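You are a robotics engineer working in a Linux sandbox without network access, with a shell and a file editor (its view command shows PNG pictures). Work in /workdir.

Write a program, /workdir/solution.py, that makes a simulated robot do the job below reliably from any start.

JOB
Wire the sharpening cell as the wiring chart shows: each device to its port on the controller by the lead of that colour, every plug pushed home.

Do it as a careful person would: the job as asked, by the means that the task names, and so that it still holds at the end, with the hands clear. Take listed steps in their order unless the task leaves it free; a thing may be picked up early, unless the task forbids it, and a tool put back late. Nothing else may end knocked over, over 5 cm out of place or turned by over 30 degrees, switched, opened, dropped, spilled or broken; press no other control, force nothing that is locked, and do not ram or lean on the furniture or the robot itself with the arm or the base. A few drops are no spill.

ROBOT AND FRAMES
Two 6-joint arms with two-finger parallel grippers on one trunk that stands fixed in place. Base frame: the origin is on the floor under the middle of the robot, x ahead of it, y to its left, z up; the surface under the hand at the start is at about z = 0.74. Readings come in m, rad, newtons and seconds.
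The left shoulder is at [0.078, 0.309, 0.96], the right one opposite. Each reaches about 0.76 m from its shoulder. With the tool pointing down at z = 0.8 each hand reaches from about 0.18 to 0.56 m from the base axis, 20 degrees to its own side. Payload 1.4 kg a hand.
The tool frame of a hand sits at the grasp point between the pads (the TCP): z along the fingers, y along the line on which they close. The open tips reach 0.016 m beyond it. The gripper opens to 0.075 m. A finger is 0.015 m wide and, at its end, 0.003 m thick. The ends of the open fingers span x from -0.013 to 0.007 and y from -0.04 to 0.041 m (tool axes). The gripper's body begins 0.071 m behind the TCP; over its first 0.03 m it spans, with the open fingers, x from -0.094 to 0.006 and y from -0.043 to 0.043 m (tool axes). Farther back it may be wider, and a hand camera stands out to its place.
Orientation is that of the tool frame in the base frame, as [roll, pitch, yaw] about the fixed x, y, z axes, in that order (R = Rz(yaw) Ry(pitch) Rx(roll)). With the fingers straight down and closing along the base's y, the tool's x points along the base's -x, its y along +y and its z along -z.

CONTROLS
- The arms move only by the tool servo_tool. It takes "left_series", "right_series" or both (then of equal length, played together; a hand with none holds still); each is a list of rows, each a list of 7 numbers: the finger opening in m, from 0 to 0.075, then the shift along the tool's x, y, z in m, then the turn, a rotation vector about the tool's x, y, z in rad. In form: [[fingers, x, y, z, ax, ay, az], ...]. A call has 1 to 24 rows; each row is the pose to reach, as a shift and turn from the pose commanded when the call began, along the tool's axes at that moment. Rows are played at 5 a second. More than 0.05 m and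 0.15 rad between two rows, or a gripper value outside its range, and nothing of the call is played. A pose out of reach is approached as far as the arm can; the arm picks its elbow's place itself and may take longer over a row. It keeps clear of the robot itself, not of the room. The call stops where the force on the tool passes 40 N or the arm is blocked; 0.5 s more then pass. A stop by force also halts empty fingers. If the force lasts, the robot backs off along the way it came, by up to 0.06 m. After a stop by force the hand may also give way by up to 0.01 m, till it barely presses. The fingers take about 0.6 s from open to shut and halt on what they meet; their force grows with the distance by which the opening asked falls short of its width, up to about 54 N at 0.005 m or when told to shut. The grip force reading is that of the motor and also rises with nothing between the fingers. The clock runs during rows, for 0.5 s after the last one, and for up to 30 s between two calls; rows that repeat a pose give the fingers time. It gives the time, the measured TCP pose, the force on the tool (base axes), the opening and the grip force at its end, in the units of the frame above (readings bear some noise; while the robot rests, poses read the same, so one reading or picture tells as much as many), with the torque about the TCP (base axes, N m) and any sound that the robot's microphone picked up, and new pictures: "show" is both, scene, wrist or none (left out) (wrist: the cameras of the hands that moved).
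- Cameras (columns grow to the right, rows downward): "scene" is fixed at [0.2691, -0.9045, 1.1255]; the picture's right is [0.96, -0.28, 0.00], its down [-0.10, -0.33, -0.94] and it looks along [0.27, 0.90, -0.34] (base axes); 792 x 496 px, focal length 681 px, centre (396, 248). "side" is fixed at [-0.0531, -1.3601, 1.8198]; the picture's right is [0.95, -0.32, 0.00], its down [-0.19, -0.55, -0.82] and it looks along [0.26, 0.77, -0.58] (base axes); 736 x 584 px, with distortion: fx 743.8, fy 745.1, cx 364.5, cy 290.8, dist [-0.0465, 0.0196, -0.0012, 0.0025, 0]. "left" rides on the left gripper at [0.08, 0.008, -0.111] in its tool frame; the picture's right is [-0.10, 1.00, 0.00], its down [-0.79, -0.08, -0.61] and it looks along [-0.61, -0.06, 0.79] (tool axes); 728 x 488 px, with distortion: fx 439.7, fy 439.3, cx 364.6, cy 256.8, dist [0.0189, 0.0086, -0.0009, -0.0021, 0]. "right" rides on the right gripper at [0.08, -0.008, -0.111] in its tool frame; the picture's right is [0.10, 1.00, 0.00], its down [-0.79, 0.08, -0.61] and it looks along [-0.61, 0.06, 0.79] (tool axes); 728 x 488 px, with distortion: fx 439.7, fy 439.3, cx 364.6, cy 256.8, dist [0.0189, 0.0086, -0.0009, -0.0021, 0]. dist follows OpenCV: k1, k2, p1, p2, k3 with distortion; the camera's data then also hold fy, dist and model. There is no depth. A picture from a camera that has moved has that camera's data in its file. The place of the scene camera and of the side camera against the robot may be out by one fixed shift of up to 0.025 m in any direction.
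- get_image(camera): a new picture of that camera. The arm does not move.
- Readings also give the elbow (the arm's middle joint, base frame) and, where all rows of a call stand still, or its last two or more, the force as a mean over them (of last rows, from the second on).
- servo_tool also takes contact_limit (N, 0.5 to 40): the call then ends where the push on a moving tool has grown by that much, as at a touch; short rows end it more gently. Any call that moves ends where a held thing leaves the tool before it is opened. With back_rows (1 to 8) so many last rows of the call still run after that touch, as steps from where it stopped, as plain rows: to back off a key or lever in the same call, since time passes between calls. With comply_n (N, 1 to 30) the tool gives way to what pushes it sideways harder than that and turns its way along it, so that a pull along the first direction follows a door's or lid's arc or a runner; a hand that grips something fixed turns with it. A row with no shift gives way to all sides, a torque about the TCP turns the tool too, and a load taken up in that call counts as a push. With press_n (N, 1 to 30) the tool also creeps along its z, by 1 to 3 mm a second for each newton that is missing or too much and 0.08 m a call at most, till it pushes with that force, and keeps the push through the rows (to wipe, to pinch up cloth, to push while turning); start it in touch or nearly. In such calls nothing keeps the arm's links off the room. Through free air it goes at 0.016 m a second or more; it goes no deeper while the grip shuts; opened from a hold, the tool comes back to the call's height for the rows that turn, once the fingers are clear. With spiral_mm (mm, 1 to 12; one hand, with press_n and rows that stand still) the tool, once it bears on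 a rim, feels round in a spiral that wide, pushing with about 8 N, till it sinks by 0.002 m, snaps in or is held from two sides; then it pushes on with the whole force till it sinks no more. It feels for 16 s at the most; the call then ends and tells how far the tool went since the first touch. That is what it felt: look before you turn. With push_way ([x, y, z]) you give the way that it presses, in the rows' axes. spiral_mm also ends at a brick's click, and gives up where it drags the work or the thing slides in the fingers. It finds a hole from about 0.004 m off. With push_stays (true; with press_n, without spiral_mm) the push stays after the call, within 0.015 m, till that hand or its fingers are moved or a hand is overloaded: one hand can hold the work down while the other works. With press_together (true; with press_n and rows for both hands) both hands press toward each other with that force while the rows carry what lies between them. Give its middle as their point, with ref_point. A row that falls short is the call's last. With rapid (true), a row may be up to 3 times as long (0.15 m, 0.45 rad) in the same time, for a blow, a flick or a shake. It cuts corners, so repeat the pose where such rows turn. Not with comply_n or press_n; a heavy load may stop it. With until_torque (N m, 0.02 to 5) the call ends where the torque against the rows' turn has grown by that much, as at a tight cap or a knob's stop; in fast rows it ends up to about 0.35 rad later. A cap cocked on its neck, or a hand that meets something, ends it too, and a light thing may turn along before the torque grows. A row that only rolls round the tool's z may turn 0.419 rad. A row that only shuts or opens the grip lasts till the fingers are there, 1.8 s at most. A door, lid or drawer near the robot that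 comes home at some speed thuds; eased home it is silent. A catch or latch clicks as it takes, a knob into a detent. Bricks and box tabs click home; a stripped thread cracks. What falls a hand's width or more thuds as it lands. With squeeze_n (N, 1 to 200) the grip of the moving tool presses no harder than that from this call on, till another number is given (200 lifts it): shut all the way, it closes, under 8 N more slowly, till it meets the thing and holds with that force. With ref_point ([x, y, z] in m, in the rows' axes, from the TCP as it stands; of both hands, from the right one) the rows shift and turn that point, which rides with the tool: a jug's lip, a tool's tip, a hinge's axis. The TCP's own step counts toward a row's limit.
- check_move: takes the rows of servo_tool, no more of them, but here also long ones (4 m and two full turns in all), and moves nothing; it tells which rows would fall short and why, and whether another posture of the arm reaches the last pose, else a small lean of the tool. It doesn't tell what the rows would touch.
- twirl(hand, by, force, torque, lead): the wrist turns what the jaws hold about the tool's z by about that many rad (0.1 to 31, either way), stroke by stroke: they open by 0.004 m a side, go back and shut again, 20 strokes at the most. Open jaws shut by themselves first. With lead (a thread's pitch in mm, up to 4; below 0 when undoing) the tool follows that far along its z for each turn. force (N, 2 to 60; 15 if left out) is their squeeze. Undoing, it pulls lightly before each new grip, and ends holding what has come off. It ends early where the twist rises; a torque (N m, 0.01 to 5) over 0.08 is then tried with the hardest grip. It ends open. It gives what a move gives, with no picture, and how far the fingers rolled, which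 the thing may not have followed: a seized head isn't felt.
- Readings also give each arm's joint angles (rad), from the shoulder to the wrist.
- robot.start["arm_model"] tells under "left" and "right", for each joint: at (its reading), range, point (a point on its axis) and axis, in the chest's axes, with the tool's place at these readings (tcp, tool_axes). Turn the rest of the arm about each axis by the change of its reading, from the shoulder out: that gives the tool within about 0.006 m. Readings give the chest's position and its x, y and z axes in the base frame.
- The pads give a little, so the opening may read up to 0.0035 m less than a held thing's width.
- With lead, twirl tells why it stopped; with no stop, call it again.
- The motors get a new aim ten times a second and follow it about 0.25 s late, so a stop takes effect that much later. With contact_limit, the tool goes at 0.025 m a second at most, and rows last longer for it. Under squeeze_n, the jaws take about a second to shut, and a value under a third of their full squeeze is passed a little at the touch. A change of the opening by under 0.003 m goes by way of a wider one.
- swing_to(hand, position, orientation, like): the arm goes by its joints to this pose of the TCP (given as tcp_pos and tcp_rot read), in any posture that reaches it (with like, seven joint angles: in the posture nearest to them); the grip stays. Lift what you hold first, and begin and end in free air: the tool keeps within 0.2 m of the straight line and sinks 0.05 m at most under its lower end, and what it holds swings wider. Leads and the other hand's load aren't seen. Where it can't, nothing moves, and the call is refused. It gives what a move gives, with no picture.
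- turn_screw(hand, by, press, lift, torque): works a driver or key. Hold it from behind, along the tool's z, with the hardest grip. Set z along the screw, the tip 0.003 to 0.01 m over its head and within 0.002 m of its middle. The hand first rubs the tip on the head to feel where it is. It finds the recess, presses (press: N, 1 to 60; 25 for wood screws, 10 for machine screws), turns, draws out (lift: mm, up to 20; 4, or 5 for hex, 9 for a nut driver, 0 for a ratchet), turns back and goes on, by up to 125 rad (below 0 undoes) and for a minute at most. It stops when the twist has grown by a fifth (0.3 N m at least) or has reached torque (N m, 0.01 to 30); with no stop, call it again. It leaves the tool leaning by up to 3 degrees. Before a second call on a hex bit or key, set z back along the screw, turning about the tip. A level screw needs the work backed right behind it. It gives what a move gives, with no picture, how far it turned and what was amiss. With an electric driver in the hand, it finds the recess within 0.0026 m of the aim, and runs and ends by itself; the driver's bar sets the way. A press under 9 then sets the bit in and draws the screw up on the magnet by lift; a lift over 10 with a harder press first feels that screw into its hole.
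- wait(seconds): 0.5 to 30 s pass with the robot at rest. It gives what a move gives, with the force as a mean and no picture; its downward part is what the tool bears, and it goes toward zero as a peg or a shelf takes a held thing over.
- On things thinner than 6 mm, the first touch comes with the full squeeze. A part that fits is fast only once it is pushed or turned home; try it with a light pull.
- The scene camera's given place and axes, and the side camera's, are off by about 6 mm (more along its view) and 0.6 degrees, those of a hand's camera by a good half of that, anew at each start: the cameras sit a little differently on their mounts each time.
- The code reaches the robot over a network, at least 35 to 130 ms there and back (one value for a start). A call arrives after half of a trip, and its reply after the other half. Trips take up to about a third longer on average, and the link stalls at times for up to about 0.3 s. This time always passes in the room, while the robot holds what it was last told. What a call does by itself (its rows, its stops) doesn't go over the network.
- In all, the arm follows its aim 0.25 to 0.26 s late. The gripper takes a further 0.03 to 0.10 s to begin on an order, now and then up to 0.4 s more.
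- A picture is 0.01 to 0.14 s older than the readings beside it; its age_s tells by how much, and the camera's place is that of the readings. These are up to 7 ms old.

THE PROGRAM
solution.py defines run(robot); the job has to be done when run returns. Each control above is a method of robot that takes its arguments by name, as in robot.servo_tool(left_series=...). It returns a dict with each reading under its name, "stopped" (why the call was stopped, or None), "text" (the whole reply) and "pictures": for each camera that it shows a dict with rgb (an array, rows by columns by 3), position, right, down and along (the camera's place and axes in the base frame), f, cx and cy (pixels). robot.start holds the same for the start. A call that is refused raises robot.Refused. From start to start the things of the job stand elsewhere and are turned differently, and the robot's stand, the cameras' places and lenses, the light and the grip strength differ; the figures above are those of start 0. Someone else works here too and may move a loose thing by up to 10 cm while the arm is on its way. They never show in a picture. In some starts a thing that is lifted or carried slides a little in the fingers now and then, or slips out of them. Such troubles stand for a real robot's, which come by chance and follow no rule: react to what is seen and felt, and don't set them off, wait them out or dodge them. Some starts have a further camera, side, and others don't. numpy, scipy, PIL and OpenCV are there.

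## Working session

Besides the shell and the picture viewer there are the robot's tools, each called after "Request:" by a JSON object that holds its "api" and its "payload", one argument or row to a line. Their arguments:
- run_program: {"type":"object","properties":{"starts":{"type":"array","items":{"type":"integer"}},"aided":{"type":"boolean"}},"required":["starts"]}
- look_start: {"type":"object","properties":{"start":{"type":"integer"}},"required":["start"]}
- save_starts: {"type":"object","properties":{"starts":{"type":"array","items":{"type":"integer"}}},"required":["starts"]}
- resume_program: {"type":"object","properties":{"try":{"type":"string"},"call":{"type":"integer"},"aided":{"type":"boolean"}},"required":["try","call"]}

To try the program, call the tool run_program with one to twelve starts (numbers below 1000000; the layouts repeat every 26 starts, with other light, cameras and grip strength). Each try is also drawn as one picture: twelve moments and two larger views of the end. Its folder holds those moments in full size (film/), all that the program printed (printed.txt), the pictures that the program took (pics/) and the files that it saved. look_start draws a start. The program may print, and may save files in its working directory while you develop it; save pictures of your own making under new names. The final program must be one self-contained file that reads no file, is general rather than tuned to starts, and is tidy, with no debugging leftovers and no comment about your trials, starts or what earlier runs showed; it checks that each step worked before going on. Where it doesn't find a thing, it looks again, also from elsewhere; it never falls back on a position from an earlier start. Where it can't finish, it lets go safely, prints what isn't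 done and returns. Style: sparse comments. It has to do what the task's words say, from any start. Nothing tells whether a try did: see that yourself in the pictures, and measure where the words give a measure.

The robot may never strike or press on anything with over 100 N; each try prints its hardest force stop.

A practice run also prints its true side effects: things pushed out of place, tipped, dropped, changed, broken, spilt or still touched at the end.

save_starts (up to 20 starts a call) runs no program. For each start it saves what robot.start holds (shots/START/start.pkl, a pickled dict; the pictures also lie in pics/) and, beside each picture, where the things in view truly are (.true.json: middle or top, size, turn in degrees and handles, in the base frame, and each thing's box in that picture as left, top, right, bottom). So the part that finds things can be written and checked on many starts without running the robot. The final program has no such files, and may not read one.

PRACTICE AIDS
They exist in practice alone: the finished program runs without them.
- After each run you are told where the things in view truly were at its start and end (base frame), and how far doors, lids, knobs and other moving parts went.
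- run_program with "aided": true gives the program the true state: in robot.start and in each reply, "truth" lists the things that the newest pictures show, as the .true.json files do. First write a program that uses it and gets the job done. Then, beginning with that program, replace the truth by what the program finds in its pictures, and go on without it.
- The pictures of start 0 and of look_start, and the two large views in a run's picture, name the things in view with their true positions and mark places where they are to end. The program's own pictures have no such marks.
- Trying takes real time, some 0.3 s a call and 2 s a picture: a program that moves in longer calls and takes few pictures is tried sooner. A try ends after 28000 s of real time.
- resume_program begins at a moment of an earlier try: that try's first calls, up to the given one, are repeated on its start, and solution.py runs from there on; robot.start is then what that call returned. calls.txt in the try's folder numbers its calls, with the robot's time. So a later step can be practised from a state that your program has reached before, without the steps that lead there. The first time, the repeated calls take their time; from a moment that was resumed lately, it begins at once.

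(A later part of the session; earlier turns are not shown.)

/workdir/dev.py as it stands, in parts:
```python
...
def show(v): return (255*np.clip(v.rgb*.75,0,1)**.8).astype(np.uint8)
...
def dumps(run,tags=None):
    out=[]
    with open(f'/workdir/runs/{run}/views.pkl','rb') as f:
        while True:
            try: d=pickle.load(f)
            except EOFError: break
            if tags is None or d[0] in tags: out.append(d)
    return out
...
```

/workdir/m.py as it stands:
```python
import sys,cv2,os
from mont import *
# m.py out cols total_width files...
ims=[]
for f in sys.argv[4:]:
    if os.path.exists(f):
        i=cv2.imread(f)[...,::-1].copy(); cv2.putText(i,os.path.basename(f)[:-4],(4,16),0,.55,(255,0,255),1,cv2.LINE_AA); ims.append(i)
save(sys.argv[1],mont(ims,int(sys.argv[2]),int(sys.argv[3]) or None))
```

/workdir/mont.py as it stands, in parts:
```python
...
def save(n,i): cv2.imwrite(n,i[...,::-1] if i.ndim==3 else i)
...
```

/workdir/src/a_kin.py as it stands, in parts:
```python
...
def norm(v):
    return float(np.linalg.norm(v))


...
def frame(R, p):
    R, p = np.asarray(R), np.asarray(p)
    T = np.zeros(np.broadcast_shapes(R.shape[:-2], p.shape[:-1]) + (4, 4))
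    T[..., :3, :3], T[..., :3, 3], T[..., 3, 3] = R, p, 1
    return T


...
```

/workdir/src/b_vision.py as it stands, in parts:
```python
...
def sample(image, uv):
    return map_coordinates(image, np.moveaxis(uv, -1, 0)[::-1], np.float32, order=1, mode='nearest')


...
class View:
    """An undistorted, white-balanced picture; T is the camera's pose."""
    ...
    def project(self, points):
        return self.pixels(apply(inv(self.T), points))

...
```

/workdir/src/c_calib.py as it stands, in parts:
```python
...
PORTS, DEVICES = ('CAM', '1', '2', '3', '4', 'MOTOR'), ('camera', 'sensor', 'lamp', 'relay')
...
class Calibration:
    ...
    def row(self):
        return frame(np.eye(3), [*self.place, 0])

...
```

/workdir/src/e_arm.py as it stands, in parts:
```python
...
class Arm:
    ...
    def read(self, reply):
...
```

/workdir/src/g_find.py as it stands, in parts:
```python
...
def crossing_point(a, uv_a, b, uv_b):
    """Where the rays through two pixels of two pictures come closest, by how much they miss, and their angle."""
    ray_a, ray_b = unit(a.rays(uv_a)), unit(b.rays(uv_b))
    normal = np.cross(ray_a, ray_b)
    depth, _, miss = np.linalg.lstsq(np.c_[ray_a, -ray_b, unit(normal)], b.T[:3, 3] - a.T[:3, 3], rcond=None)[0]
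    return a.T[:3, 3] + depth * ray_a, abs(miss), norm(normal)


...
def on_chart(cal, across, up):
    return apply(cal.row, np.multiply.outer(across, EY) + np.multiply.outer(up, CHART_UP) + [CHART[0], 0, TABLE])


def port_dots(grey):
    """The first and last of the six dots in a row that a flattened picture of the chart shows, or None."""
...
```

```bash
cd /workdir && python3 m.py tmp/c.png 3 1800 runs/044_start1030/d0031_chart.jpg runs/044_start1030/d0033_chart.jpg runs/044_start1030/d0037_chart.jpg; sed -n 1,140p src/b_vision.py; cat src/x_dev.py | head -100
```

```text
TABLE, TOP = 0.74, 0.77
HUES = {'red': (0, 20), 'yellow': (46, 20), 'green': (132, 38), 'blue': (220, 28)}
# Half sizes of the body (thickness, width, length), and the pin's length and half width.
PLUGS = {'red': ((0.0065, 0.0065, 0.0135), 0.009, 0.00275), 'yellow': ((0.0065, 0.0065, 0.0135), 0.014, 0.00175),
         'green': ((0.0065, 0.0065, 0.0135), 0.014, 0.00175), 'blue': ((0.005, 0.0085, 0.013), 0.01, 0.006)}
BEVEL = 0.0018
# Distances behind the body, and the radius of the cable's boot there.
BOOT = [(0.002, 0.0039), (0.004, 0.0036), (0.006, 0.0033), (0.008, 0.003)]
FINGERTIPS = np.array([[0.006, -0.039, 0.0152], [0.006, 0.039, 0.0152]])
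THIN, FAT = 0.5, 0.6
CORNERS = np.array([[i, j, k] for i in (-1, 1) for j in (-1, 1) for k in (-1, 1)], float)


def disc(size):
    size = int(size) | 1
    return cv2.getStructuringElement(cv2.MORPH_ELLIPSE, (size, size))


def thinner(mask, width):
    """A mask without its parts that are at least so wide."""
    wide = (cv2.distanceTransform(mask, cv2.DIST_L2, 5) > width / 2).astype(np.uint8)
    return (mask > cv2.dilate(wide, disc(2.6 * width))).astype(np.uint8)


def sample(image, uv):
    return map_coordinates(image, np.moveaxis(uv, -1, 0)[::-1], np.float32, order=1, mode='nearest')


def blocked(points, eye, blocks, margin):
    """Which points have one of the blocks, widened by a margin, between them and the eye."""
    ray = eye - points + 1e-9
    hit = np.zeros(points.shape[:-1], bool)
    for x0, x1, y0, y1, top in blocks:
        a, b = (np.array([x0, y0, 0]) - margin - points) / ray, (np.array([x1, y1, top]) + margin - points) / ray
        hit |= np.maximum(np.minimum(a, b).max(-1), 0) < np.minimum(np.maximum(a, b).min(-1), 1)
    return hit


def segment_distance(p, a, b):
    s = np.clip((p - a) @ (b - a) / ((b - a) @ (b - a) + 1e-12), 0, 1)
    return np.linalg.norm(p - a - s[:, None] * (b - a), axis=1)


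class View:
    """An undistorted, white-balanced picture; T is the camera's pose."""

    def __init__(self, picture):
        self.f = np.array([picture['f'], picture.get('fy', picture['f'])], float)
        self.c = np.array([picture['cx'], picture['cy']], float)
        self.T = frame(squared(np.c_[picture['right'], picture['down'], picture['along']]), picture['position'])
        rgb = np.ascontiguousarray(picture['rgb'])
        self.size = np.array(rgb.shape[1::-1])
        if picture.get('dist') is not None:
            K = np.array([[self.f[0], 0, self.c[0]], [0, self.f[1], self.c[1]], [0, 0, 1]])
            maps = cv2.initUndistortRectifyMap(K, np.array(picture['dist'], float), None, K,
                                               rgb.shape[1::-1], cv2.CV_32FC1)
            rgb = cv2.remap(rgb, *maps, cv2.INTER_CUBIC, borderMode=cv2.BORDER_REPLICATE)
        rgb = cv2.GaussianBlur(rgb.astype(np.float32), (0, 0), 0.6) + 2
        few = rgb[::4, ::4].reshape(-1, 3)
        light = few[few.sum(1) >= np.percentile(few.sum(1), 60)]
        warm = light[:, 0] / light[:, 2]
        self.rgb = rgb / np.median(light[warm >= np.percentile(warm, 40)], axis=0).astype(np.float32)
        self.grey = self.rgb.mean(2)
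        self.hue, self.sat, self.val = cv2.split(cv2.cvtColor(self.rgb, cv2.COLOR_RGB2HSV))
        chroma = self.sat * self.val
        self.vivid = (self.sat > 0.48) & (chroma > 0.09)
        # Highlights are paler, and count where a vivid rim borders on them.
        self.vivid |= (self.sat > 0.28) & (chroma > 0.22) & (cv2.dilate(self.vivid.astype(np.uint8), disc(41)) > 0)
        self.masks = {}
        self.hands, self.blocks = np.zeros((0, 4)), np.zeros((0, 5))

    def pixels(self, points):
        return points[..., :2] / np.maximum(points[..., 2:], 1e-3) * self.f + self.c

    def project(self, points):
        return self.pixels(apply(inv(self.T), points))

    def inside(self, uv, border=0):
        return np.all((uv >= border) & (uv <= self.size - 1 - border), axis=-1)

    def rays(self, uv):
        uv = np.asarray(uv, float)
        return np.concatenate([(uv - self.c) / self.f, np.ones(uv.shape[:-1] + (1,))], -1) @ self.T[:3, :3].T

    def on_level(self, uv, z):
        rays = self.rays(uv)
        return self.T[:3, 3] + rays * (z - self.T[2, 3]) / np.minimum(rays[..., 2:], -1e-3)

    def scale(self, point):
        return self.f[0] / max(apply(inv(self.T), point)[2], 0.02)

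    def covered(self, points):
        """Which points, given in the camera's frame, the hands or the boxes may cover."""
        distance = np.linalg.norm(points, axis=1, keepdims=True)
        along = points / distance @ self.hands[:, :3].T
        beside = (self.hands[:, :3] ** 2).sum(1) - along ** 2
        radius = self.hands[:, 3]
        return (((beside < radius ** 2) & (along > radius) & (along < distance + 0.5 * radius)).any(1)
                | blocked(apply(self.T, points), self.T[:3, 3], self.blocks, 0.001))

    def hued(self, colour):
        hue, span = HUES[colour]
        return np.abs((self.hue - hue + 180) % 360 - 180) < span

    def tint(self, colour):
        """How much of each pixel has that colour, from 0 to 1."""
        if colour not in self.masks:
            chroma = self.sat * self.val * self.hued(colour)
            near = cv2.dilate(chroma * self.vivid, disc(5))
            self.masks[colour] = np.where(near > 0, np.minimum(chroma / (near + 1e-6), 1), 0).astype(np.float32)
        return self.masks[colour]

    def foreign(self, colour):
        """The pixels on or beside things of the other colours."""
        if ('not', colour) not in self.masks:
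            others = self.vivid & (self.tint(colour) < 0.1)
            self.masks['not', colour] = cv2.dilate(others.astype(np.float32), disc(5))
        return self.masks['not', colour]

    def marks(self):
        """Dark marks on the level of the box tops: pixel, place, length, width, fullness and direction."""
        ground = cv2.morphologyEx(self.grey, cv2.MORPH_CLOSE, np.ones((29, 29), np.uint8))
        dark = 1 - self.grey / ground
        mask = (dark > 0.33) & (dark > 0.55 * cv2.dilate(dark, disc(7))) & (ground > 0.25)
        count, labels, stats, _ = cv2.connectedComponentsWithStats(mask.astype(np.uint8))
        found = []
        for i in range(1, count):
            x, y, w, h, area = stats[i]
            if not 5 <= area <= 1500 or not self.inside(np.array([[x, y], [x + w, y + h]]), 2).all():
                continue
            v, u = np.nonzero(labels[y:y + h, x:x + w] == i)
            u, v = u + x, v + y
            if self.sat[v, u].mean() > 0.55 and self.val[v, u].mean() > 0.2:
                continue
            places = self.on_level(np.c_[u, v], TOP)[:, :2]
            weight = np.abs(self.rays(np.c_[u, v])[:, 2]) ** -3
            middle = np.average(places, axis=0, weights=weight * dark[v, u])
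            spread, axes = np.linalg.eigh(np.cov(places.T))
            width, length = np.sqrt(12 * np.maximum(spread, 1e-9))
            patch = weight.sum() * (self.T[2, 3] - TOP) ** 2 / self.f.prod()
import pickle, time, sys, traceback
TIMES={}
np.set_printoptions(precision=3,suppress=True,linewidth=200)
NUM=[0]; LOG=[]
def show(v): return (255*np.clip(v.rgb*.75,0,1)**.8).astype(np.uint8)
def fmt(a):
    if isinstance(a,(float,np.floating)): return '%.4g'%a if abs(a)<.1 else '%.2f'%a
    if isinstance(a,np.ndarray) and a.dtype.kind=='f': return '('+' '.join(('%.3f' if np.abs(a).max()<1.001 else '%.1f')%x for x in a.ravel())+')'
    return str(a)
def say(*a):
    t=CALLS[0] if 'CALLS' in globals() else 0
    with open('log.txt','a') as f: f.write('%4d '%t+' '.join(fmt(x) for x in a)+'\n')
def gripinfo(H):
    phi,s=grip_of(H); R=turns(-EY,phi)@H[:3,:3]; off=(PAD-H[:3,3])@np.cross(EY,H[:3,2])
    return '[phi %.1f psi %.0f s %.1f off %.1f y %.1f]'%(phi/DEG,np.arctan2(R[1,0],R[0,0])/DEG,s*1e3,off*1e3,H[1,3]*1e3)
def draw_plug(im,v,colour,C,col=(255,0,255)):
    half,pin,_=PLUGS[colour]
    p,n,rad=plug_outline(v,colour,C); P=apply(C,p); uv=v.pixels(P)+n*(rad*v.f[0]/P[:,2])[:,None]
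    for u in np.vstack([uv,v.pixels(apply(C,[[0,0,half[2]+pin]]))]):
        if v.inside(u,1): im[int(round(u[1])),int(round(u[0]))]=col
    return im
def crop(im,u,r=90,k=2):
    return cv2.resize(cv2.getRectSubPix(im,(2*r,2*r),(float(round(u[0]))+.5,float(round(u[1]))+.5)),None,fx=k,fy=k,interpolation=cv2.INTER_NEAREST)
def put(n,im): cv2.imwrite(n+'.jpg',im[...,::-1],[1,93])
def dump(tag,views,colour,Cs=None,marks=()):
    n='d%04d_%s'%(CALLS[0],tag)
    with open('views.pkl','ab') as f: pickle.dump((tag,colour,Cs,[{k:getattr(v,k,None) for k in ('call','hand','T','tool','mount','fitted','q','way','hands')} for v in (views if isinstance(views,list) else [views])]),f)
    if Cs is not None:
        im=show(views)
        for C in Cs:
            try: draw_plug(im,views,colour,C)
            except Exception: pass
        return put(n,im)
    o=[]
    for v in views if isinstance(views,list) else [views]:
        im=show(v)
        try:
            draw_plug(im,v,colour,v.fitted)
            for m in marks:
                u=np.round(v.project(m)).astype(int)
                if v.inside(u,1): im[u[1],u[0]]=(0,255,255)
            o.append(crop(im,np.clip(v.project(marks[0])+[0,30] if len(marks) else v.pixels(v.fitted[:3,3]),90,v.size-90)))
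        except Exception: o.append(cv2.resize(im,(360,360)))
    put(n,np.hstack(o))
UP={}; VERBOSE=[0]; TRUTH=[None]; CALLS=[0]
def truthof(view,P,colour):
    T=TRUTH[0]
    if not T: return ''
    T=[t for t in (T['things'] if isinstance(T,dict) else T) if t['name']==colour+' plug']
    if not T: return ''
    half,pin,_=PLUGS[colour]; c=apply(P,[0,0,pin/2-.005])
    t=min(T,key=lambda t:norm(t['centre']-c))
    return 'TRUE %s tilt %s yaw %s'%(fmt((c-t['centre'])*1e3),t.get('tilt'),t.get('yaw'))
def truths(colour):
    T=TRUTH[0]
    if not T: return ''
    return 'TRUE '+' '.join('%s t%s y%s z%s'%(t['centre'],t.get('tilt'),t.get('yaw'),t.get('foot_top_z')) for t in (T['things'] if isinstance(T,dict) else T) if t['name']==colour+' plug')
T0=time.time()
class Spy:
    def __init__(s,robot): s.r=robot; s.start=robot.start; s.Refused=robot.Refused
    def __getattr__(s,n):
        def f(**k):
            t0=time.time()
            try: r=getattr(s.r,n)(**k)
            except s.Refused as e: say('   ! REFUSED',n,str(e)[:150]); raise
            CALLS[0]+=1; TIMES[n]=round(TIMES.get(n,0)+time.time()-t0,1); TIMES['cpu']=round(time.process_time()); TIMES['sim']=r.get('time_s'); TIMES['wall']=round(time.time()-T0)
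            if r.get('truth'):
                TRUTH[0]=T=r['truth']
                for t in (T['things'] if isinstance(T,dict) else T):
                    if t['name'].endswith(' plug') and t.get('tilt',90)<15 and .78<t['centre'][2]<.789:
                        key=(t['name'][0],min(UP,key=lambda k:abs(k[1]-t['centre'][1])+(k[0]!=t['name'][0]),default=(0,9))[1])
                        if key not in UP or abs(key[1]-t['centre'][1])>.01: key=(t['name'][0],t['centre'][1])
                        now=round((t['centre'][2]-(.782 if key[0] in 'yg' else .784))*1e3)
                        if UP.get(key)!=now: say('  UP',key[0],key[1],now,'tilt',t.get('tilt'))
                        UP[key]=now
            ex={a[:22]:str(b)[:110] for a,b in r.items() if 'out of reach' in a or 'sound' in a or 'heard' in a or 'micro' in a}
            if ex or r.get('stopped'): say('   !',n,r.get('stopped'),ex)
            return r
        return f
def job_save(job,name=None,**kw):
    rs=[a.robot for a in job.arms]
    for a in job.arms: a.robot=None; a.reply={k:v for k,v in a.reply.items() if k!='pictures'}
    d=lambda o:{k:v for k,v in o.__dict__.items()}
    S=dict(cal={k:v for k,v in d(job.cal).items() if k!='chains'},chains={h:d(c) for h,c in job.cal.chains.items()},room=dict(labels=job.room.labels,tried=job.room.tried,anchor=job.room.anchor,bow=job.room.bow,plugged={k:tuple(v) for k,v in job.room.plugged.items()}),
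        arms=[{k:v for k,v in d(a).items() if k not in('chain','cal','room','other')} for a in job.arms],job={k:v for k,v in d(job).items() if k not in('cal','room','arms','robot')},calls=CALLS[0],kw=kw)
    pickle.dump(S,open(name or 's%04d.pkl'%CALLS[0],'wb'))
    for a,r in zip(job.arms,rs): a.robot=r
def job_load(robot,name):
    S=pickle.load(open(name,'rb'))
    def mk(C,d): o=C.__new__(C); o.__dict__.update(d); return o
    job=mk(Job,S['job']); job.robot=robot; job.cal=mk(Calibration,S['cal']); job.cal.chains={h:mk(Chain,c) for h,c in S['chains'].items()}
    job.room=mk(Room,{'anchor':None,'bow':None,'popped':False,'labels':{},**S['room']}); job.room.cal=job.cal; job.room.plugged={k:Seat(*v) for k,v in job.room.plugged.items()}; job.arms=[mk(Arm,{'load':np.zeros(6),'camera':hand_lumps(a['side'])[-1,:3],**a}) for a in S['arms']]
    for a,b in zip(job.arms,job.arms[::-1]): a.robot,a.chain,a.cal,a.room,a.other=robot,job.cal.chains[a.hand],job.cal,job.room,b
    CALLS[0]=S['calls']; return job,S['kw']
```

View /workdir/tmp/c.png

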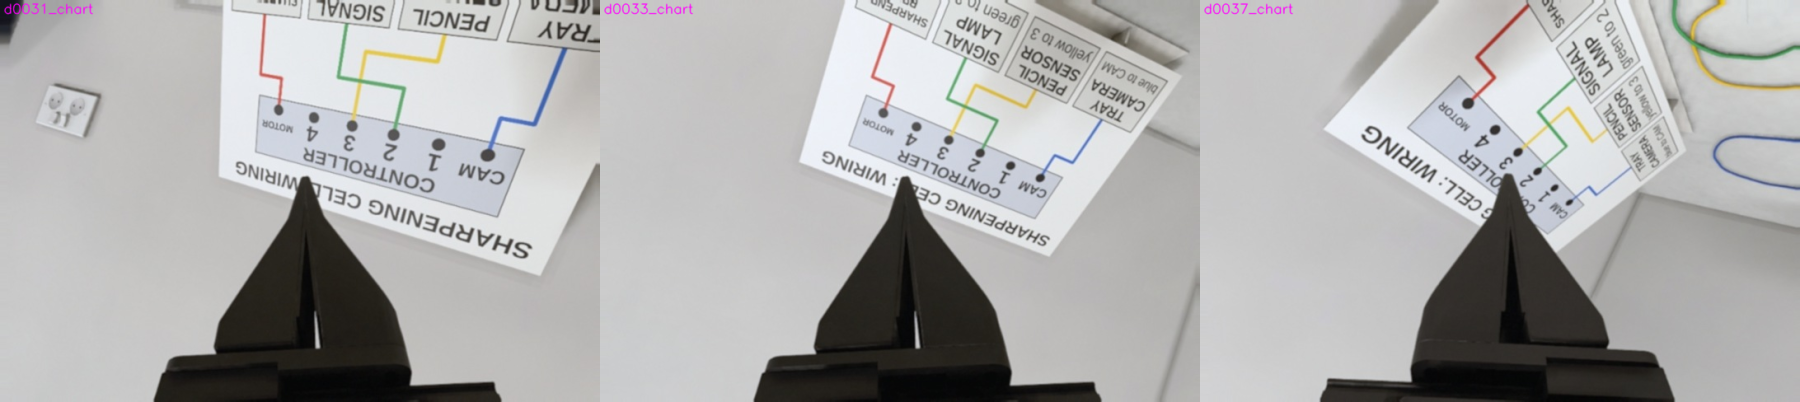

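```bash
cd /workdir && cat dev.py | head -40; grep -n "CHART\b\|CHART_UP\|^PORTS\|^DEVICES\|^SOCKET" src/*.py; ls tmp | grep -i "ch" ; sed -n 1,60p src/c_calib.py; ls shots | head -50
```

```text
import glob,json,time
from mont import *
for f in sorted(glob.glob('/workdir/src/[a-w]_*.py')): exec(compile(open(f).read(),f,'exec'))
say=lambda *a:None
np.set_printoptions(precision=4,suppress=True,linewidth=170)
def truth(s):
    T={}
    for c in ['scene','right','left','side']:
        for t in json.load(open(f'/workdir/shots/{s}/pics/000_{c}.true.json'))['things']:
            if 'plug' in t['name']: T[(t['name'].split()[0],tuple(t['centre']))]=t
    return T
def show(v): return (255*np.clip(v.rgb*.75,0,1)**.8).astype(np.uint8)
def meas(r,h): return frame(Rot.from_euler('xyz',r[h+'_tcp_rot']).as_matrix(),r[h+'_tcp_pos'])
from PIL import Image
def dumps(run,tags=None):
    out=[]
    with open(f'/workdir/runs/{run}/views.pkl','rb') as f:
        while True:
            try: d=pickle.load(f)
            except EOFError: break
            if tags is None or d[0] in tags: out.append(d)
    return out
def view_of(run,d):
    calls=[int(l.split()[0]) for l in open(f'/workdir/runs/{run}/calls.txt') if 'get_image' in l]
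    files=sorted((f for f in glob.glob(f'/workdir/runs/{run}/pics/*.png') if '/000_' not in f),key=lambda f:int(f.split('/')[-1].split('_')[0]))
    n=files[len(files)-len(calls)+calls.index(d['call'])][:-4]
    p=json.load(open(n+'.json')); p['rgb']=np.array(Image.open(n+'.png').convert('RGB'))
    v=View(p); v.__dict__.update(d); return v
def wrap(a): return (a+np.pi)%(2*np.pi)-np.pi
def lying(colour, place, yaw, level=TABLE):
    along = np.array([np.cos(yaw), np.sin(yaw), 0])
    return frame(np.c_[EZ, np.cross(along, EZ), along], [place[0], place[1], level + PLUGS[colour][0][0]])


import pickle
def state(run,call):
    f=[f for f in sorted(glob.glob(f'/workdir/runs/{run}/s*.pkl')) if int(f[-8:-4])<=call][-1]
    ns=dict(globals()); exec(open('/workdir/src/x_dev.py').read(),ns)
    return ns['job_load'](None,f)[0]
def view_at(run,call):
src/c_calib.py:2:SOCKETS = {'camera': 0.32, 'sensor': 0.2, 'CAM': 0.105, '1': 0.063, '2': 0.021, '3': -0.021, '4': -0.063,
src/c_calib.py:4:PORTS, DEVICES = ('CAM', '1', '2', '3', '4', 'MOTOR'), ('camera', 'sensor', 'lamp', 'relay')
src/c_calib.py:5:SOCKET_SIZE = {name: (0.0125, 0.005) if name in ('camera', 'CAM') else (0.0052, 0.0052) if name in ('MOTOR', 'relay')
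src/d_room.py:11:CHART = np.array([0.335, -0.235, 0.21])
src/d_room.py:12:CHART_FACE, CHART_UP = unit([-0.30, 0, 0.155]), unit([0.155, 0, 0.30])
src/d_room.py:106:            face = (x - CHART[0]) * CHART_FACE[0] + (z - TABLE) * CHART_FACE[2]
src/d_room.py:107:            nearest = np.minimum(nearest, np.maximum(np.maximum(face, z - 1.05), np.maximum(CHART[1] - y, y - CHART[2])))
src/g_find.py:291:    return apply(cal.row, np.multiply.outer(across, EY) + np.multiply.outer(up, CHART_UP) + [CHART[0], 0, TABLE])
# The row of boxes, in its own frame: the origin lies amid the controller's ports, y runs along the sockets.
SOCKETS = {'camera': 0.32, 'sensor': 0.2, 'CAM': 0.105, '1': 0.063, '2': 0.021, '3': -0.021, '4': -0.063,
           'MOTOR': -0.105, 'lamp': -0.2, 'relay': -0.32}
PORTS, DEVICES = ('CAM', '1', '2', '3', '4', 'MOTOR'), ('camera', 'sensor', 'lamp', 'relay')
SOCKET_SIZE = {name: (0.0125, 0.005) if name in ('camera', 'CAM') else (0.0052, 0.0052) if name in ('MOTOR', 'relay')
               else (0.0035, 0.0035) for name in SOCKETS}
MARKS = np.array([[0, y, TOP] for y in SOCKETS.values()] + [[0.031, 0.008 * k - 0.06, TOP] for k in range(16)])
MARK_SIZE = np.array(list(SOCKET_SIZE.values()) + [(0.02, 0.0025)] * 16)


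def mark_kinds(marks):
    """For each mark of the model, which of the seen marks have its shape."""
    length, width, full = marks[:, 4], marks[:, 5], marks[:, 6]
    L, W = MARK_SIZE[:, :1], MARK_SIZE[:, 1:]
    return ((length > 0.75 * L) & (length < 1.15 * L + 0.0022) & (width > 0.55 * W) & (width < 1.15 * W + 0.0016)
            & (full > 0.8))


def match_marks(marks, places, gate):
    if not len(marks):
        return np.zeros((0, 2), int)
    d = np.linalg.norm(places[:, None, :2] - marks[None, :, 2:4], axis=2) + ~mark_kinds(marks)
    nearest = d.argmin(1)
    pairs = [(i, j) for i, j in enumerate(nearest) if d[i, j] < gate and d[:, j].argmin() == i]
    return np.array(pairs, int).reshape(-1, 2)


def search_marks(marks, places=None, spread=None):
    """Matches the seen marks to the model by trying pairs of sockets, near the expected places if there are any."""
    best, best_score = np.zeros((0, 2), int), 0.0
    if len(marks) < 2:
        return best
    model, seen = MARKS[:, 0] + 1j * MARKS[:, 1], marks[:, 2] + 1j * marks[:, 3]
    fits = mark_kinds(marks)
    options = np.argwhere(fits[:len(SOCKETS)])
    if places is not None:
        options = [(i, j) for i, j in options if norm(places[i, :2] - marks[j, 2:4]) < spread]
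    for i, j in options:
        for k, m in options:
            if not i < k <= i + 4 or j == m:
                continue
            factor = (seen[m] - seen[j]) / (model[k] - model[i])
            if abs(abs(factor) - 1) > 0.12 or abs(np.angle(factor)) > 0.7:
                continue
            guess = seen[j] + factor * (model - model[i])
            pairs = match_marks(marks, np.c_[guess.real, guess.imag], 0.003)
            score = np.sum(np.where(pairs[:, 0] < len(SOCKETS), 1.0, 0.3)
                           * (1 - np.abs(guess[pairs[:, 0]] - seen[pairs[:, 1]]) / 0.006))
            if score > best_score:
                best, best_score = pairs, score
    return best


class Calibration:
    """Finds the row's place and each arm's errors from the sockets and vents that the hand cameras see.

    Per arm: five terms for each joint (offset, give under weight, play by motion, play by weight, scale),
    then the turn and shift of the camera's mount, and the shift and tilt of the arm's foot.
    """
    MEAN = np.r_[np.zeros(6), 0, 0.001, 0.002, 0.005, 0.002, 0, 0, -0.001, -0.001, -0.001, -0.001, -0.001,
0
1
10
11
12
13
14
15
16
17
18
19
2
20
21
22
23
24
25
26
27
28
29
3
30
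31
4
5
6
7
8
9
```

```bash
cd /workdir && cat > tmp/ch1.py <<'E'
from dev import *
import sys,re
def chart_views(run):
    L=open(f'runs/{run}/log.txt').read()
    place=np.array([float(x) for x in re.search(r'survey \((\S+) (\S+)\)',L).groups()])
    class C: pass
    cal=C(); cal.row=frame(np.eye(3),np.r_[place,0])
    out=[]
    for d in dumps(run,['chart']):
        d=d[3][0]
        im=np.array(Image.open(f'runs/{run}/d%04d_chart.jpg'%d['call']).convert('RGB')).astype(float)/255
        im=(np.clip(im**1.25/.75*190,0,255)).astype(np.uint8)
        h,w=im.shape[:2]
        f=439.7*w/728
        T=d['T']
        v=View(dict(rgb=im,f=f,cx=w/2,cy=h/2,right=T[:3,0],down=T[:3,1],along=T[:3,2],position=T[:3,3]))
        out.append(v)
    return cal,out
def flat(v,cal):
    uv = v.project(on_chart(cal, *np.meshgrid(np.arange(0.22, -0.26, -0.001), np.arange(0.3, 0.07, -0.001))))
    im=np.dstack([sample(show(v)[...,k].astype(np.float32),uv) for k in range(3)]).astype(np.uint8).copy()
    dots=port_dots(sample(v.grey,uv))
    if dots is not None:
        along=(dots[1]-dots[0])/5; down=np.array([-along[1],along[0]])
        for names,pitch,below in ((PORTS,1,.45),(DEVICES,2.08,1.88)):
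            for k in range(len(names)):
                c=np.mean(dots,0)+(k-(len(names)-1)/2)*pitch*along+below*down
                a,b=c-.24*along-.09*down,c+.24*along+.09*down
                cv2.rectangle(im,tuple(int(x) for x in a),tuple(int(x) for x in b),(255,0,255),1)
    return im
if __name__=='__main__':
    rows=[]
    for run in sys.argv[1:]:
        cal,vs=chart_views(run)
        ims=[flat(v,cal) for v in vs[:3]]
        while len(ims)<3: ims.append(ims[0]*0)
        rows.append(np.hstack(ims))
    Image.fromarray(np.vstack(rows)).save('tmp/c.png')
E
PYTHONPATH=$PYTHONPATH:. python3 tmp/ch1.py 044_start1030 044_start1029 044_start1031 044_start1027 044_start1036; for s in runs/043* runs/044*; do echo $s $(grep -c " chart " $s/log.txt) $(grep " survey " $s/log.txt| cut -c1-28); done; ls runs/042_start1004 | head -5; grep survey runs/042_start1004/log.txt
```

```text
runs/043_start1013 2 28 survey (0.399 0.015) ['
runs/043_start1014 2 30 survey (0.296 -0.081) [
runs/043_start1015 2 28 survey (0.406 -0.032) [
runs/043_start1016 2 28 survey (0.402 0.019) ['
runs/043_start1017 2 28 survey (0.392 0.018) ['
runs/043_start1018 2 28 survey (0.295 -0.082) [
runs/043_start1019 2 28 survey (0.355 -0.031) [
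runs/043_start1020 2 28 survey (0.405 -0.034) [
runs/043_start1021 2 28 survey (0.352 -0.032) [
runs/043_start1022 2 28 survey (0.392 -0.035) [
runs/043_start1023 2 28 survey (0.401 -0.030) [
runs/043_start1024 2 28 survey (0.403 0.018) ['
runs/044_start1025 2 28 survey (0.357 -0.032) [
runs/044_start1026 2 28 survey (0.394 -0.131) [
runs/044_start1027 2 28 survey (0.403 0.019) ['
runs/044_start1028 2 28 survey (0.396 -0.132) [
runs/044_start1029 2 28 survey (0.349 -0.033) [
runs/044_start1030 10 28 survey (0.405 0.017) ['
runs/044_start1031 2 28 survey (0.412 -0.082) [
runs/044_start1032 2 28 survey (0.398 -0.034) [
runs/044_start1033 2 28 survey (0.397 -0.030) [
runs/044_start1034 2 28 survey (0.395 0.016) ['
runs/044_start1035 2 28 survey (0.406 0.014) ['
runs/044_start1036 2 28 survey (0.399 0.017) ['
calls.txt
d0004_survey.jpg
d0006_survey.jpg
d0008_survey.jpg
d0010_survey.jpg
  28 survey (0.405 0.017) ['right', 'left'] 12
```

View /workdir/tmp/c.png

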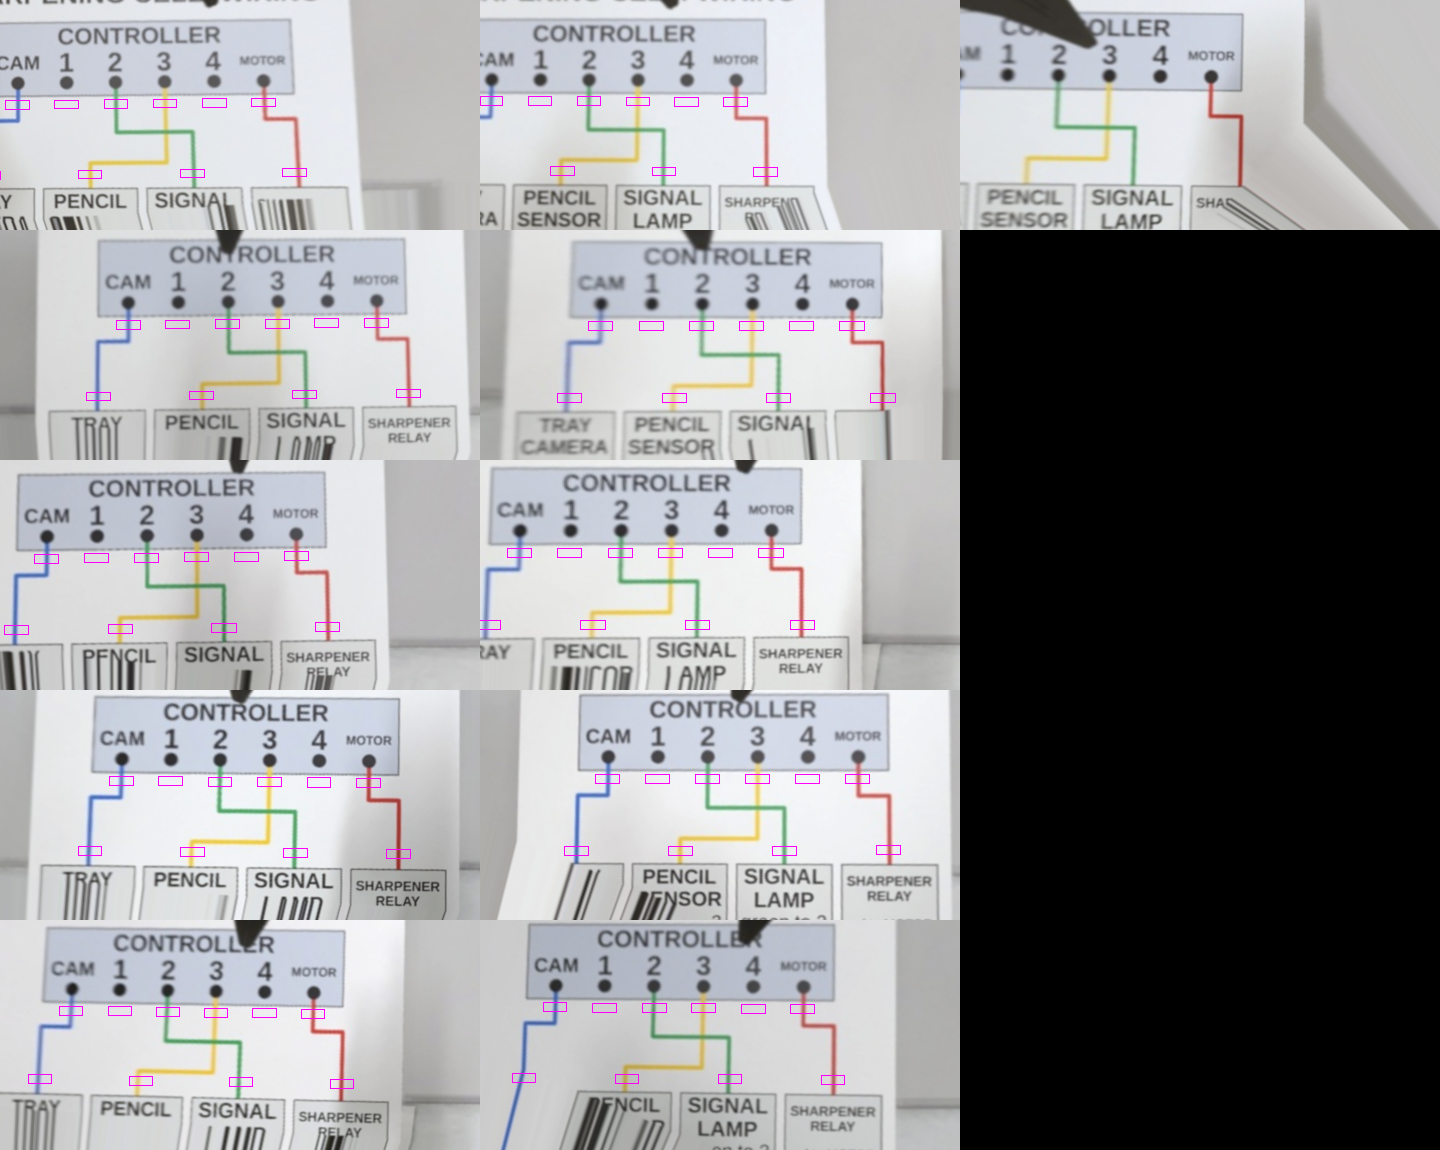

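```bash
cd /workdir && cat > tmp/ch2.py <<'E'
from tmp.ch1 import *
for run in sorted(glob.glob('runs/04[34]_*')):
    run=run[5:]
    cal,vs=chart_views(run)
    obs=[]
    for v in vs[:3]:
        A,U=np.meshgrid(np.arange(0.45, -0.45, -0.001), np.arange(0.34, 0.03, -0.001))
        uv=v.project(on_chart(cal,A,U))
        dots=port_dots(sample(v.grey,uv))
        if dots is None: continue
        obs.append((v,[np.array([sample(uv[...,k].astype(np.float32),d[None])[0] for k in (0,1)]) for d in dots],dots))
    s=''
    if len(obs)>1:
        P=[crossing_point(obs[0][0],obs[0][1][k],obs[1][0],obs[1][1][k])[0] for k in (0,1)]
        s='mid(row) %s  base %s len %.3f yaw %.1f'%((np.mean(P,0)-cal.row[:3,3]).round(3),np.mean(P,0).round(3),norm(P[0]-P[1]),np.degrees(np.arctan2(*(P[0]-P[1])[:2])))
    print(run,int(run[9:])%26,cal.row[:2,3],s,[(round(0.45-np.mean(o[2],0)[0]/1e3,3),round(0.34-np.mean(o[2],0)[1]/1e3,3),(o[2][1]-o[2][0]).round().tolist()) for o in obs])
E
PYTHONPATH=$PYTHONPATH:. python3 tmp/ch2.py; cat src/d_room.py
```

```text
043_start1013 25 [0.399 0.015] mid(row) [0.425 0.001 0.941]  base [0.824 0.016 0.941] len 0.239 yaw 0.8 [(np.float64(-0.005), np.float64(0.221), [249.0, -1.0]), (np.float64(0.002), np.float64(0.221), [245.0, 2.0])]
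043_start1014 0 [ 0.296 -0.081] mid(row) [ 0.442 -0.01   0.943]  base [ 0.738 -0.091  0.943] len 0.247 yaw 0.0 [(np.float64(-0.01), np.float64(0.229), [246.0, -1.0]), (np.float64(-0.011), np.float64(0.229), [246.0, 3.0])]
043_start1015 1 [ 0.406 -0.032] mid(row) [0.434 0.019 0.95 ]  base [ 0.84  -0.013  0.95 ] len 0.244 yaw -1.7 [(np.float64(0.021), np.float64(0.234), [250.0, -3.0]), (np.float64(0.025), np.float64(0.237), [252.0, -1.0])]
043_start1016 2 [0.402 0.019] mid(row) [ 0.42  -0.011  0.94 ]  base [0.822 0.008 0.94 ] len 0.238 yaw -0.9 [(np.float64(-0.019), np.float64(0.219), [246.0, -2.0]), (np.float64(-0.01), np.float64(0.221), [246.0, 0.0])]
043_start1017 3 [0.392 0.018] mid(row) [ 0.428 -0.038  0.951]  base [ 0.82  -0.02   0.951] len 0.239 yaw 1.7 [(np.float64(-0.033), np.float64(0.232), [244.0, 2.0]), (np.float64(-0.04), np.float64(0.237), [246.0, -1.0])]
043_start1018 4 [ 0.295 -0.082] mid(row) [0.428 0.    0.947]  base [ 0.723 -0.082  0.947] len 0.240 yaw -0.1 [(np.float64(0.003), np.float64(0.227), [247.0, 2.0]), (np.float64(0.012), np.float64(0.227), [249.0, 5.0])]
043_start1019 5 [ 0.355 -0.031] mid(row) [ 0.43  -0.004  0.949]  base [ 0.785 -0.035  0.949] len 0.240 yaw 0.1 [(np.float64(-0.002), np.float64(0.231), [247.0, 0.0]), (np.float64(0.005), np.float64(0.231), [248.0, 3.0])]
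043_start1020 6 [ 0.405 -0.034] mid(row) [0.421 0.025 0.94 ]  base [ 0.826 -0.009  0.94 ] len 0.237 yaw -0.8 [(np.float64(0.019), np.float64(0.219), [245.0, -2.0]), (np.float64(0.027), np.float64(0.221), [244.0, 1.0])]
043_start1021 7 [ 0.352 -0.032] mid(row) [ 0.425 -0.019  0.946]  base [ 0.777 -0.051  0.946] len 0.242 yaw 0.7 [(np.float64(-0.017), np.float64(0.227), [249.0, 1.0]), (np.float64(-0.009), np.float64(0.227), [249.0, 5.0])]
043_start1022 8 [ 0.392 -0.035] mid(row) [ 0.432 -0.03   0.945]  base [ 0.824 -0.065  0.945] len 0.246 yaw 0.8 [(np.float64(-0.03), np.float64(0.228), [250.0, -0.0]), (np.float64(-0.027), np.float64(0.231), [248.0, 2.0])]
043_start1023 9 [ 0.401 -0.03 ] mid(row) [0.429 0.02  0.94 ]  base [ 0.83 -0.01  0.94] len 0.242 yaw -2.0 [(np.float64(0.018), np.float64(0.222), [244.0, -6.0]), (np.float64(0.022), np.float64(0.221), [246.0, -2.0])]
043_start1024 10 [0.403 0.018] mid(row) [0.42  0.016 0.95 ]  base [0.823 0.034 0.95 ] len 0.239 yaw 1.9 [(np.float64(0.026), np.float64(0.229), [247.0, 2.0]), (np.float64(0.015), np.float64(0.231), [250.0, -1.0])]
044_start1025 11 [ 0.357 -0.032] mid(row) [ 0.43  -0.013  0.948]  base [ 0.787 -0.045  0.948] len 0.240 yaw 1.0 [(np.float64(-0.013), np.float64(0.23), [245.0, 2.0]), (np.float64(-0.006), np.float64(0.23), [245.0, 5.0])]
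044_start1026 12 [ 0.394 -0.131] mid(row) [ 0.446 -0.02   0.942]  base [ 0.84  -0.151  0.942] len 0.247 yaw 0.6 [(np.float64(-0.021), np.float64(0.229), [244.0, -0.0]), (np.float64(-0.023), np.float64(0.23), [243.0, 2.0])]
044_start1027 13 [0.403 0.019] mid(row) [ 0.426 -0.031  0.949]  base [ 0.829 -0.012  0.949] len 0.242 yaw 2.2 [(np.float64(-0.025), np.float64(0.23), [247.0, 2.0]), (np.float64(-0.033), np.float64(0.233), [250.0, -0.0])]
044_start1028 14 [ 0.396 -0.132] mid(row) [ 0.423 -0.003  0.95 ]  base [ 0.819 -0.135  0.95 ] len 0.238 yaw 1.4 [(np.float64(-0.001), np.float64(0.23), [247.0, -0.0]), (np.float64(-0.009), np.float64(0.229), [249.0, -3.0])]
044_start1029 15 [ 0.349 -0.033] mid(row) [ 0.43  -0.033  0.946]  base [ 0.779 -0.066  0.946] len 0.243 yaw -0.8 [(np.float64(-0.032), np.float64(0.228), [248.0, -2.0]), (np.float64(-0.026), np.float64(0.226), [251.0, 0.0])]
044_start1030 16 [0.405 0.017] mid(row) [0.422 0.083 0.939]  base [0.827 0.1   0.939] len 0.237 yaw -0.4 [(np.float64(0.08), np.float64(0.218), [246.0, -3.0]), (np.float64(0.087), np.float64(0.221), [244.0, 1.0]), (np.float64(0.097), np.float64(0.225), [255.0, 3.0])]
044_start1031 17 [ 0.412 -0.082] mid(row) [0.424 0.044 0.945]  base [ 0.836 -0.038  0.945] len 0.240 yaw -1.2 [(np.float64(0.049), np.float64(0.225), [249.0, -2.0]), (np.float64(0.055), np.float64(0.23), [252.0, -0.0])]
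044_start1032 18 [ 0.398 -0.034] mid(row) [ 0.419 -0.026  0.951]  base [ 0.817 -0.06   0.951] len 0.238 yaw 1.6 [(np.float64(-0.017), np.float64(0.229), [248.0, 1.0]), (np.float64(-0.028), np.float64(0.233), [250.0, -2.0])]
044_start1033 19 [ 0.397 -0.03 ] mid(row) [ 0.428 -0.009  0.948]  base [ 0.825 -0.039  0.948] len 0.241 yaw 1.7 [(np.float64(-0.004), np.float64(0.23), [246.0, 1.0]), (np.float64(-0.011), np.float64(0.234), [248.0, -2.0])]
044_start1034 20 [0.395 0.016] mid(row) [ 0.43  -0.016  0.941]  base [0.825 0.    0.941] len 0.238 yaw -0.8 [(np.float64(-0.019), np.float64(0.223), [241.0, -3.0]), (np.float64(-0.015), np.float64(0.223), [241.0, -0.0])]
044_start1035 21 [0.406 0.014] mid(row) [ 0.43  -0.009  0.947]  base [0.836 0.005 0.947] len 0.242 yaw 2.1 [(np.float64(-0.005), np.float64(0.229), [244.0, 1.0]), (np.float64(-0.01), np.float64(0.233), [248.0, -1.0])]
044_start1036 22 [0.399 0.017] mid(row) [0.427 0.022 0.948]  base [0.826 0.039 0.948] len 0.242 yaw 3.3 [(np.float64(0.028), np.float64(0.229), [242.0, 4.0]), (np.float64(0.021), np.float64(0.234), [248.0, 2.0])]
PAD = np.array([0.001, 0, 0.0095])
PAD_GIVE = 0.0011
CRUISE, ARCH = 0.915, 0.137
# The boxes, what stands on them, the wall and the door's lever, in the row's frame: x from, x to, y from, y to, top.
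FIXTURES = np.array([[-0.032, 0.048, -0.13, 0.13, TOP]]
                    + [[-0.035, 0.085, y - 0.0425, y + 0.0425, TOP] for y in (0.32, 0.2, -0.2, -0.32)]
                    + [[0.038, 0.08, -0.219, -0.181, 0.871], [0.035, 0.08, -0.35, -0.29, 0.795],
                       [0.05, 0.07, 0.175, 0.225, 0.815], [0.043, 0.088, 0.3, 0.34, 0.857],
                       [0.029, 0.05, 0.307, 0.333, 0.839], [-1.0, 1.0, 0.62, 1.0, 2.0], [-0.4, -0.17, 0.57, 1.0, 1.1]])
STAND = np.array([-1.0, 0.168, -0.43, 0.43, 0.853])
CHART = np.array([0.335, -0.235, 0.21])
CHART_FACE, CHART_UP = unit([-0.30, 0, 0.155]), unit([0.155, 0, 0.30])


def held(phi, psi, s):
    """A plug's pose in the tool: tipped by phi from the fingers' way, rolled by psi, gripped s ahead of its middle."""
    R = turns(EY, phi) @ turns(EZ, psi)
    return frame(R, PAD - np.asarray(s)[..., None] * R[..., :3, 2])


def grip_of(H):
    """The tipping angle of a held plug, and where along it the pads lie."""
    return float(np.arctan2(H[0, 2], H[2, 2])), float((PAD - H[:3, 3]) @ H[:3, 2])


def finger_balls(opening, depths):
    balls = []
    for depth in depths:
        r = (0.003 + 0.25 * depth) / 2
        flat, sloped = 0.006 - r, -0.003 - 0.75 * depth + 1.25 * r
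        for x in np.linspace(flat, sloped, 3 if depth < 0.03 else 4):
            balls += [[x, way * (opening / 2 + r), 0.016 - depth, r] for way in (-1, 1)]
    return balls


@lru_cache(256)
def hand_balls(side, opening, fine=False):
    """Spheres (x, y, z, radius) that stand for a hand, in its tool frame."""
    depths = ((0.0018, 0.0045, 0.008, 0.012, 0.017, 0.023, 0.031, 0.041, 0.053, 0.067, 0.08) if fine
              else (0.0018, 0.011, 0.025, 0.045, 0.07))
    body = [[x, y, -0.086, 0.019] for x in (-0.078, -0.044, -0.01) for y in (-0.03, 0, 0.03)]
    return np.array(finger_balls(opening, depths) + body + [
        [-0.044, 0, -0.125, 0.037], [-0.044, 0, -0.166, 0.05], [0.005, 0, -0.135, 0.016], [0.042, 0, -0.125, 0.014],
        [0.08, 0.008 * side, -0.111, 0.021]])


def hand_lumps(side):
    return np.array([[-0.005, 0, -0.005, 0.022], [-0.025, 0, -0.04, 0.038], [-0.044, 0, -0.09, 0.066],
                     [-0.044, 0, -0.166, 0.052], [0.03, 0, -0.128, 0.025], [0.08, 0.008 * side, -0.111, 0.023]])


def placed(T, balls):
    centres = apply(T, balls[:, :3])
    return np.concatenate([centres, np.broadcast_to(balls[:, 3:], centres.shape[:-1] + (1,))], -1)


def gaps(a, b):
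    """Distances between all spheres of two sets."""
    square = ((a[..., :3] ** 2).sum(-1)[..., None] + (b[..., :3] ** 2).sum(-1)[..., None, :]
              - 2 * a[..., :3] @ np.swapaxes(b[..., :3], -1, -2))
    return np.sqrt(np.maximum(square, 0)) - a[..., 3:] - b[..., None, :, 3]


Seat = namedtuple('Seat', 'colour yaw')


class Room:
    """What the hands must keep clear of."""

    def __init__(self, cal):
        self.cal = cal
        self.plugged, self.labels, self.tried, self.popped = {}, {}, [], False
        # Of the lead in hand: its seated end, and in the plug's and the room's axes the way that its cable should curve.
        self.anchor = self.bow = None

    def blocks(self, plugs=True):
        if self.cal.place is None:
            return np.array([STAND, [0.2, 1.0, -1.0, 1.0, 0.87]])
        plugs = [[-0.009, 0.009, SOCKETS[name] - 0.009, SOCKETS[name] + 0.009, TOP + 0.045]
                 for name in self.plugged if plugs]
        return np.vstack([np.vstack([FIXTURES] + plugs) + np.r_[np.repeat(self.cal.place, 2), 0], STAND])

    def laid(self, besides):
        """The colours of the other leads that are fast in a socket."""
        return {seat.colour for seat in self.plugged.values()} - {besides}

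    def under_arch(self, places):
        """How deep places lie in the space that a lead may arch over when both its ends are seated."""
        depth = np.full(np.shape(places)[:-1], -1.0)
        for (a, first), (b, second) in combinations(self.plugged.items(), 2):
            if first.colour == second.colour:
                x, y, z = np.moveaxis(places - (self.cal.socket(a) + self.cal.socket(b)) / 2, -1, 0)
                depth = np.where(np.abs(y) < abs(SOCKETS[a] - SOCKETS[b]) / 2 + 0.03, ARCH - np.hypot(x, z - 0.025), depth)
        return depth

    def clearance(self, balls):
        """How far each sphere is from the things on the table, the stand and the wall."""
        x, y, z, r = np.moveaxis(balls, -1, 0)
        nearest = np.full(x.shape, 1.0)
        for x0, x1, y0, y1, top in self.blocks():
            dx, dy, dz = np.maximum(x0 - x, x - x1), np.maximum(y0 - y, y - y1), z - top
            outside = np.sqrt(np.maximum(dx, 0) ** 2 + np.maximum(dy, 0) ** 2 + np.maximum(dz, 0) ** 2)
            nearest = np.minimum(nearest, outside + np.minimum(np.maximum(np.maximum(dx, dy), dz), 0))
        if self.cal.place is not None:
            x, y = x - self.cal.place[0], y - self.cal.place[1]
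            face = (x - CHART[0]) * CHART_FACE[0] + (z - TABLE) * CHART_FACE[2]
            nearest = np.minimum(nearest, np.maximum(np.maximum(face, z - 1.05), np.maximum(CHART[1] - y, y - CHART[2])))
        return nearest - r

    def level(self, place):
        """The height of what lies under a place."""
        x0, x1, y0, y1, top = self.blocks().T
        under = (x0 < place[0]) & (place[0] < x1) & (y0 < place[1]) & (place[1] < y1) & (top <= TOP)
        return TOP if under.any() else TABLE
```

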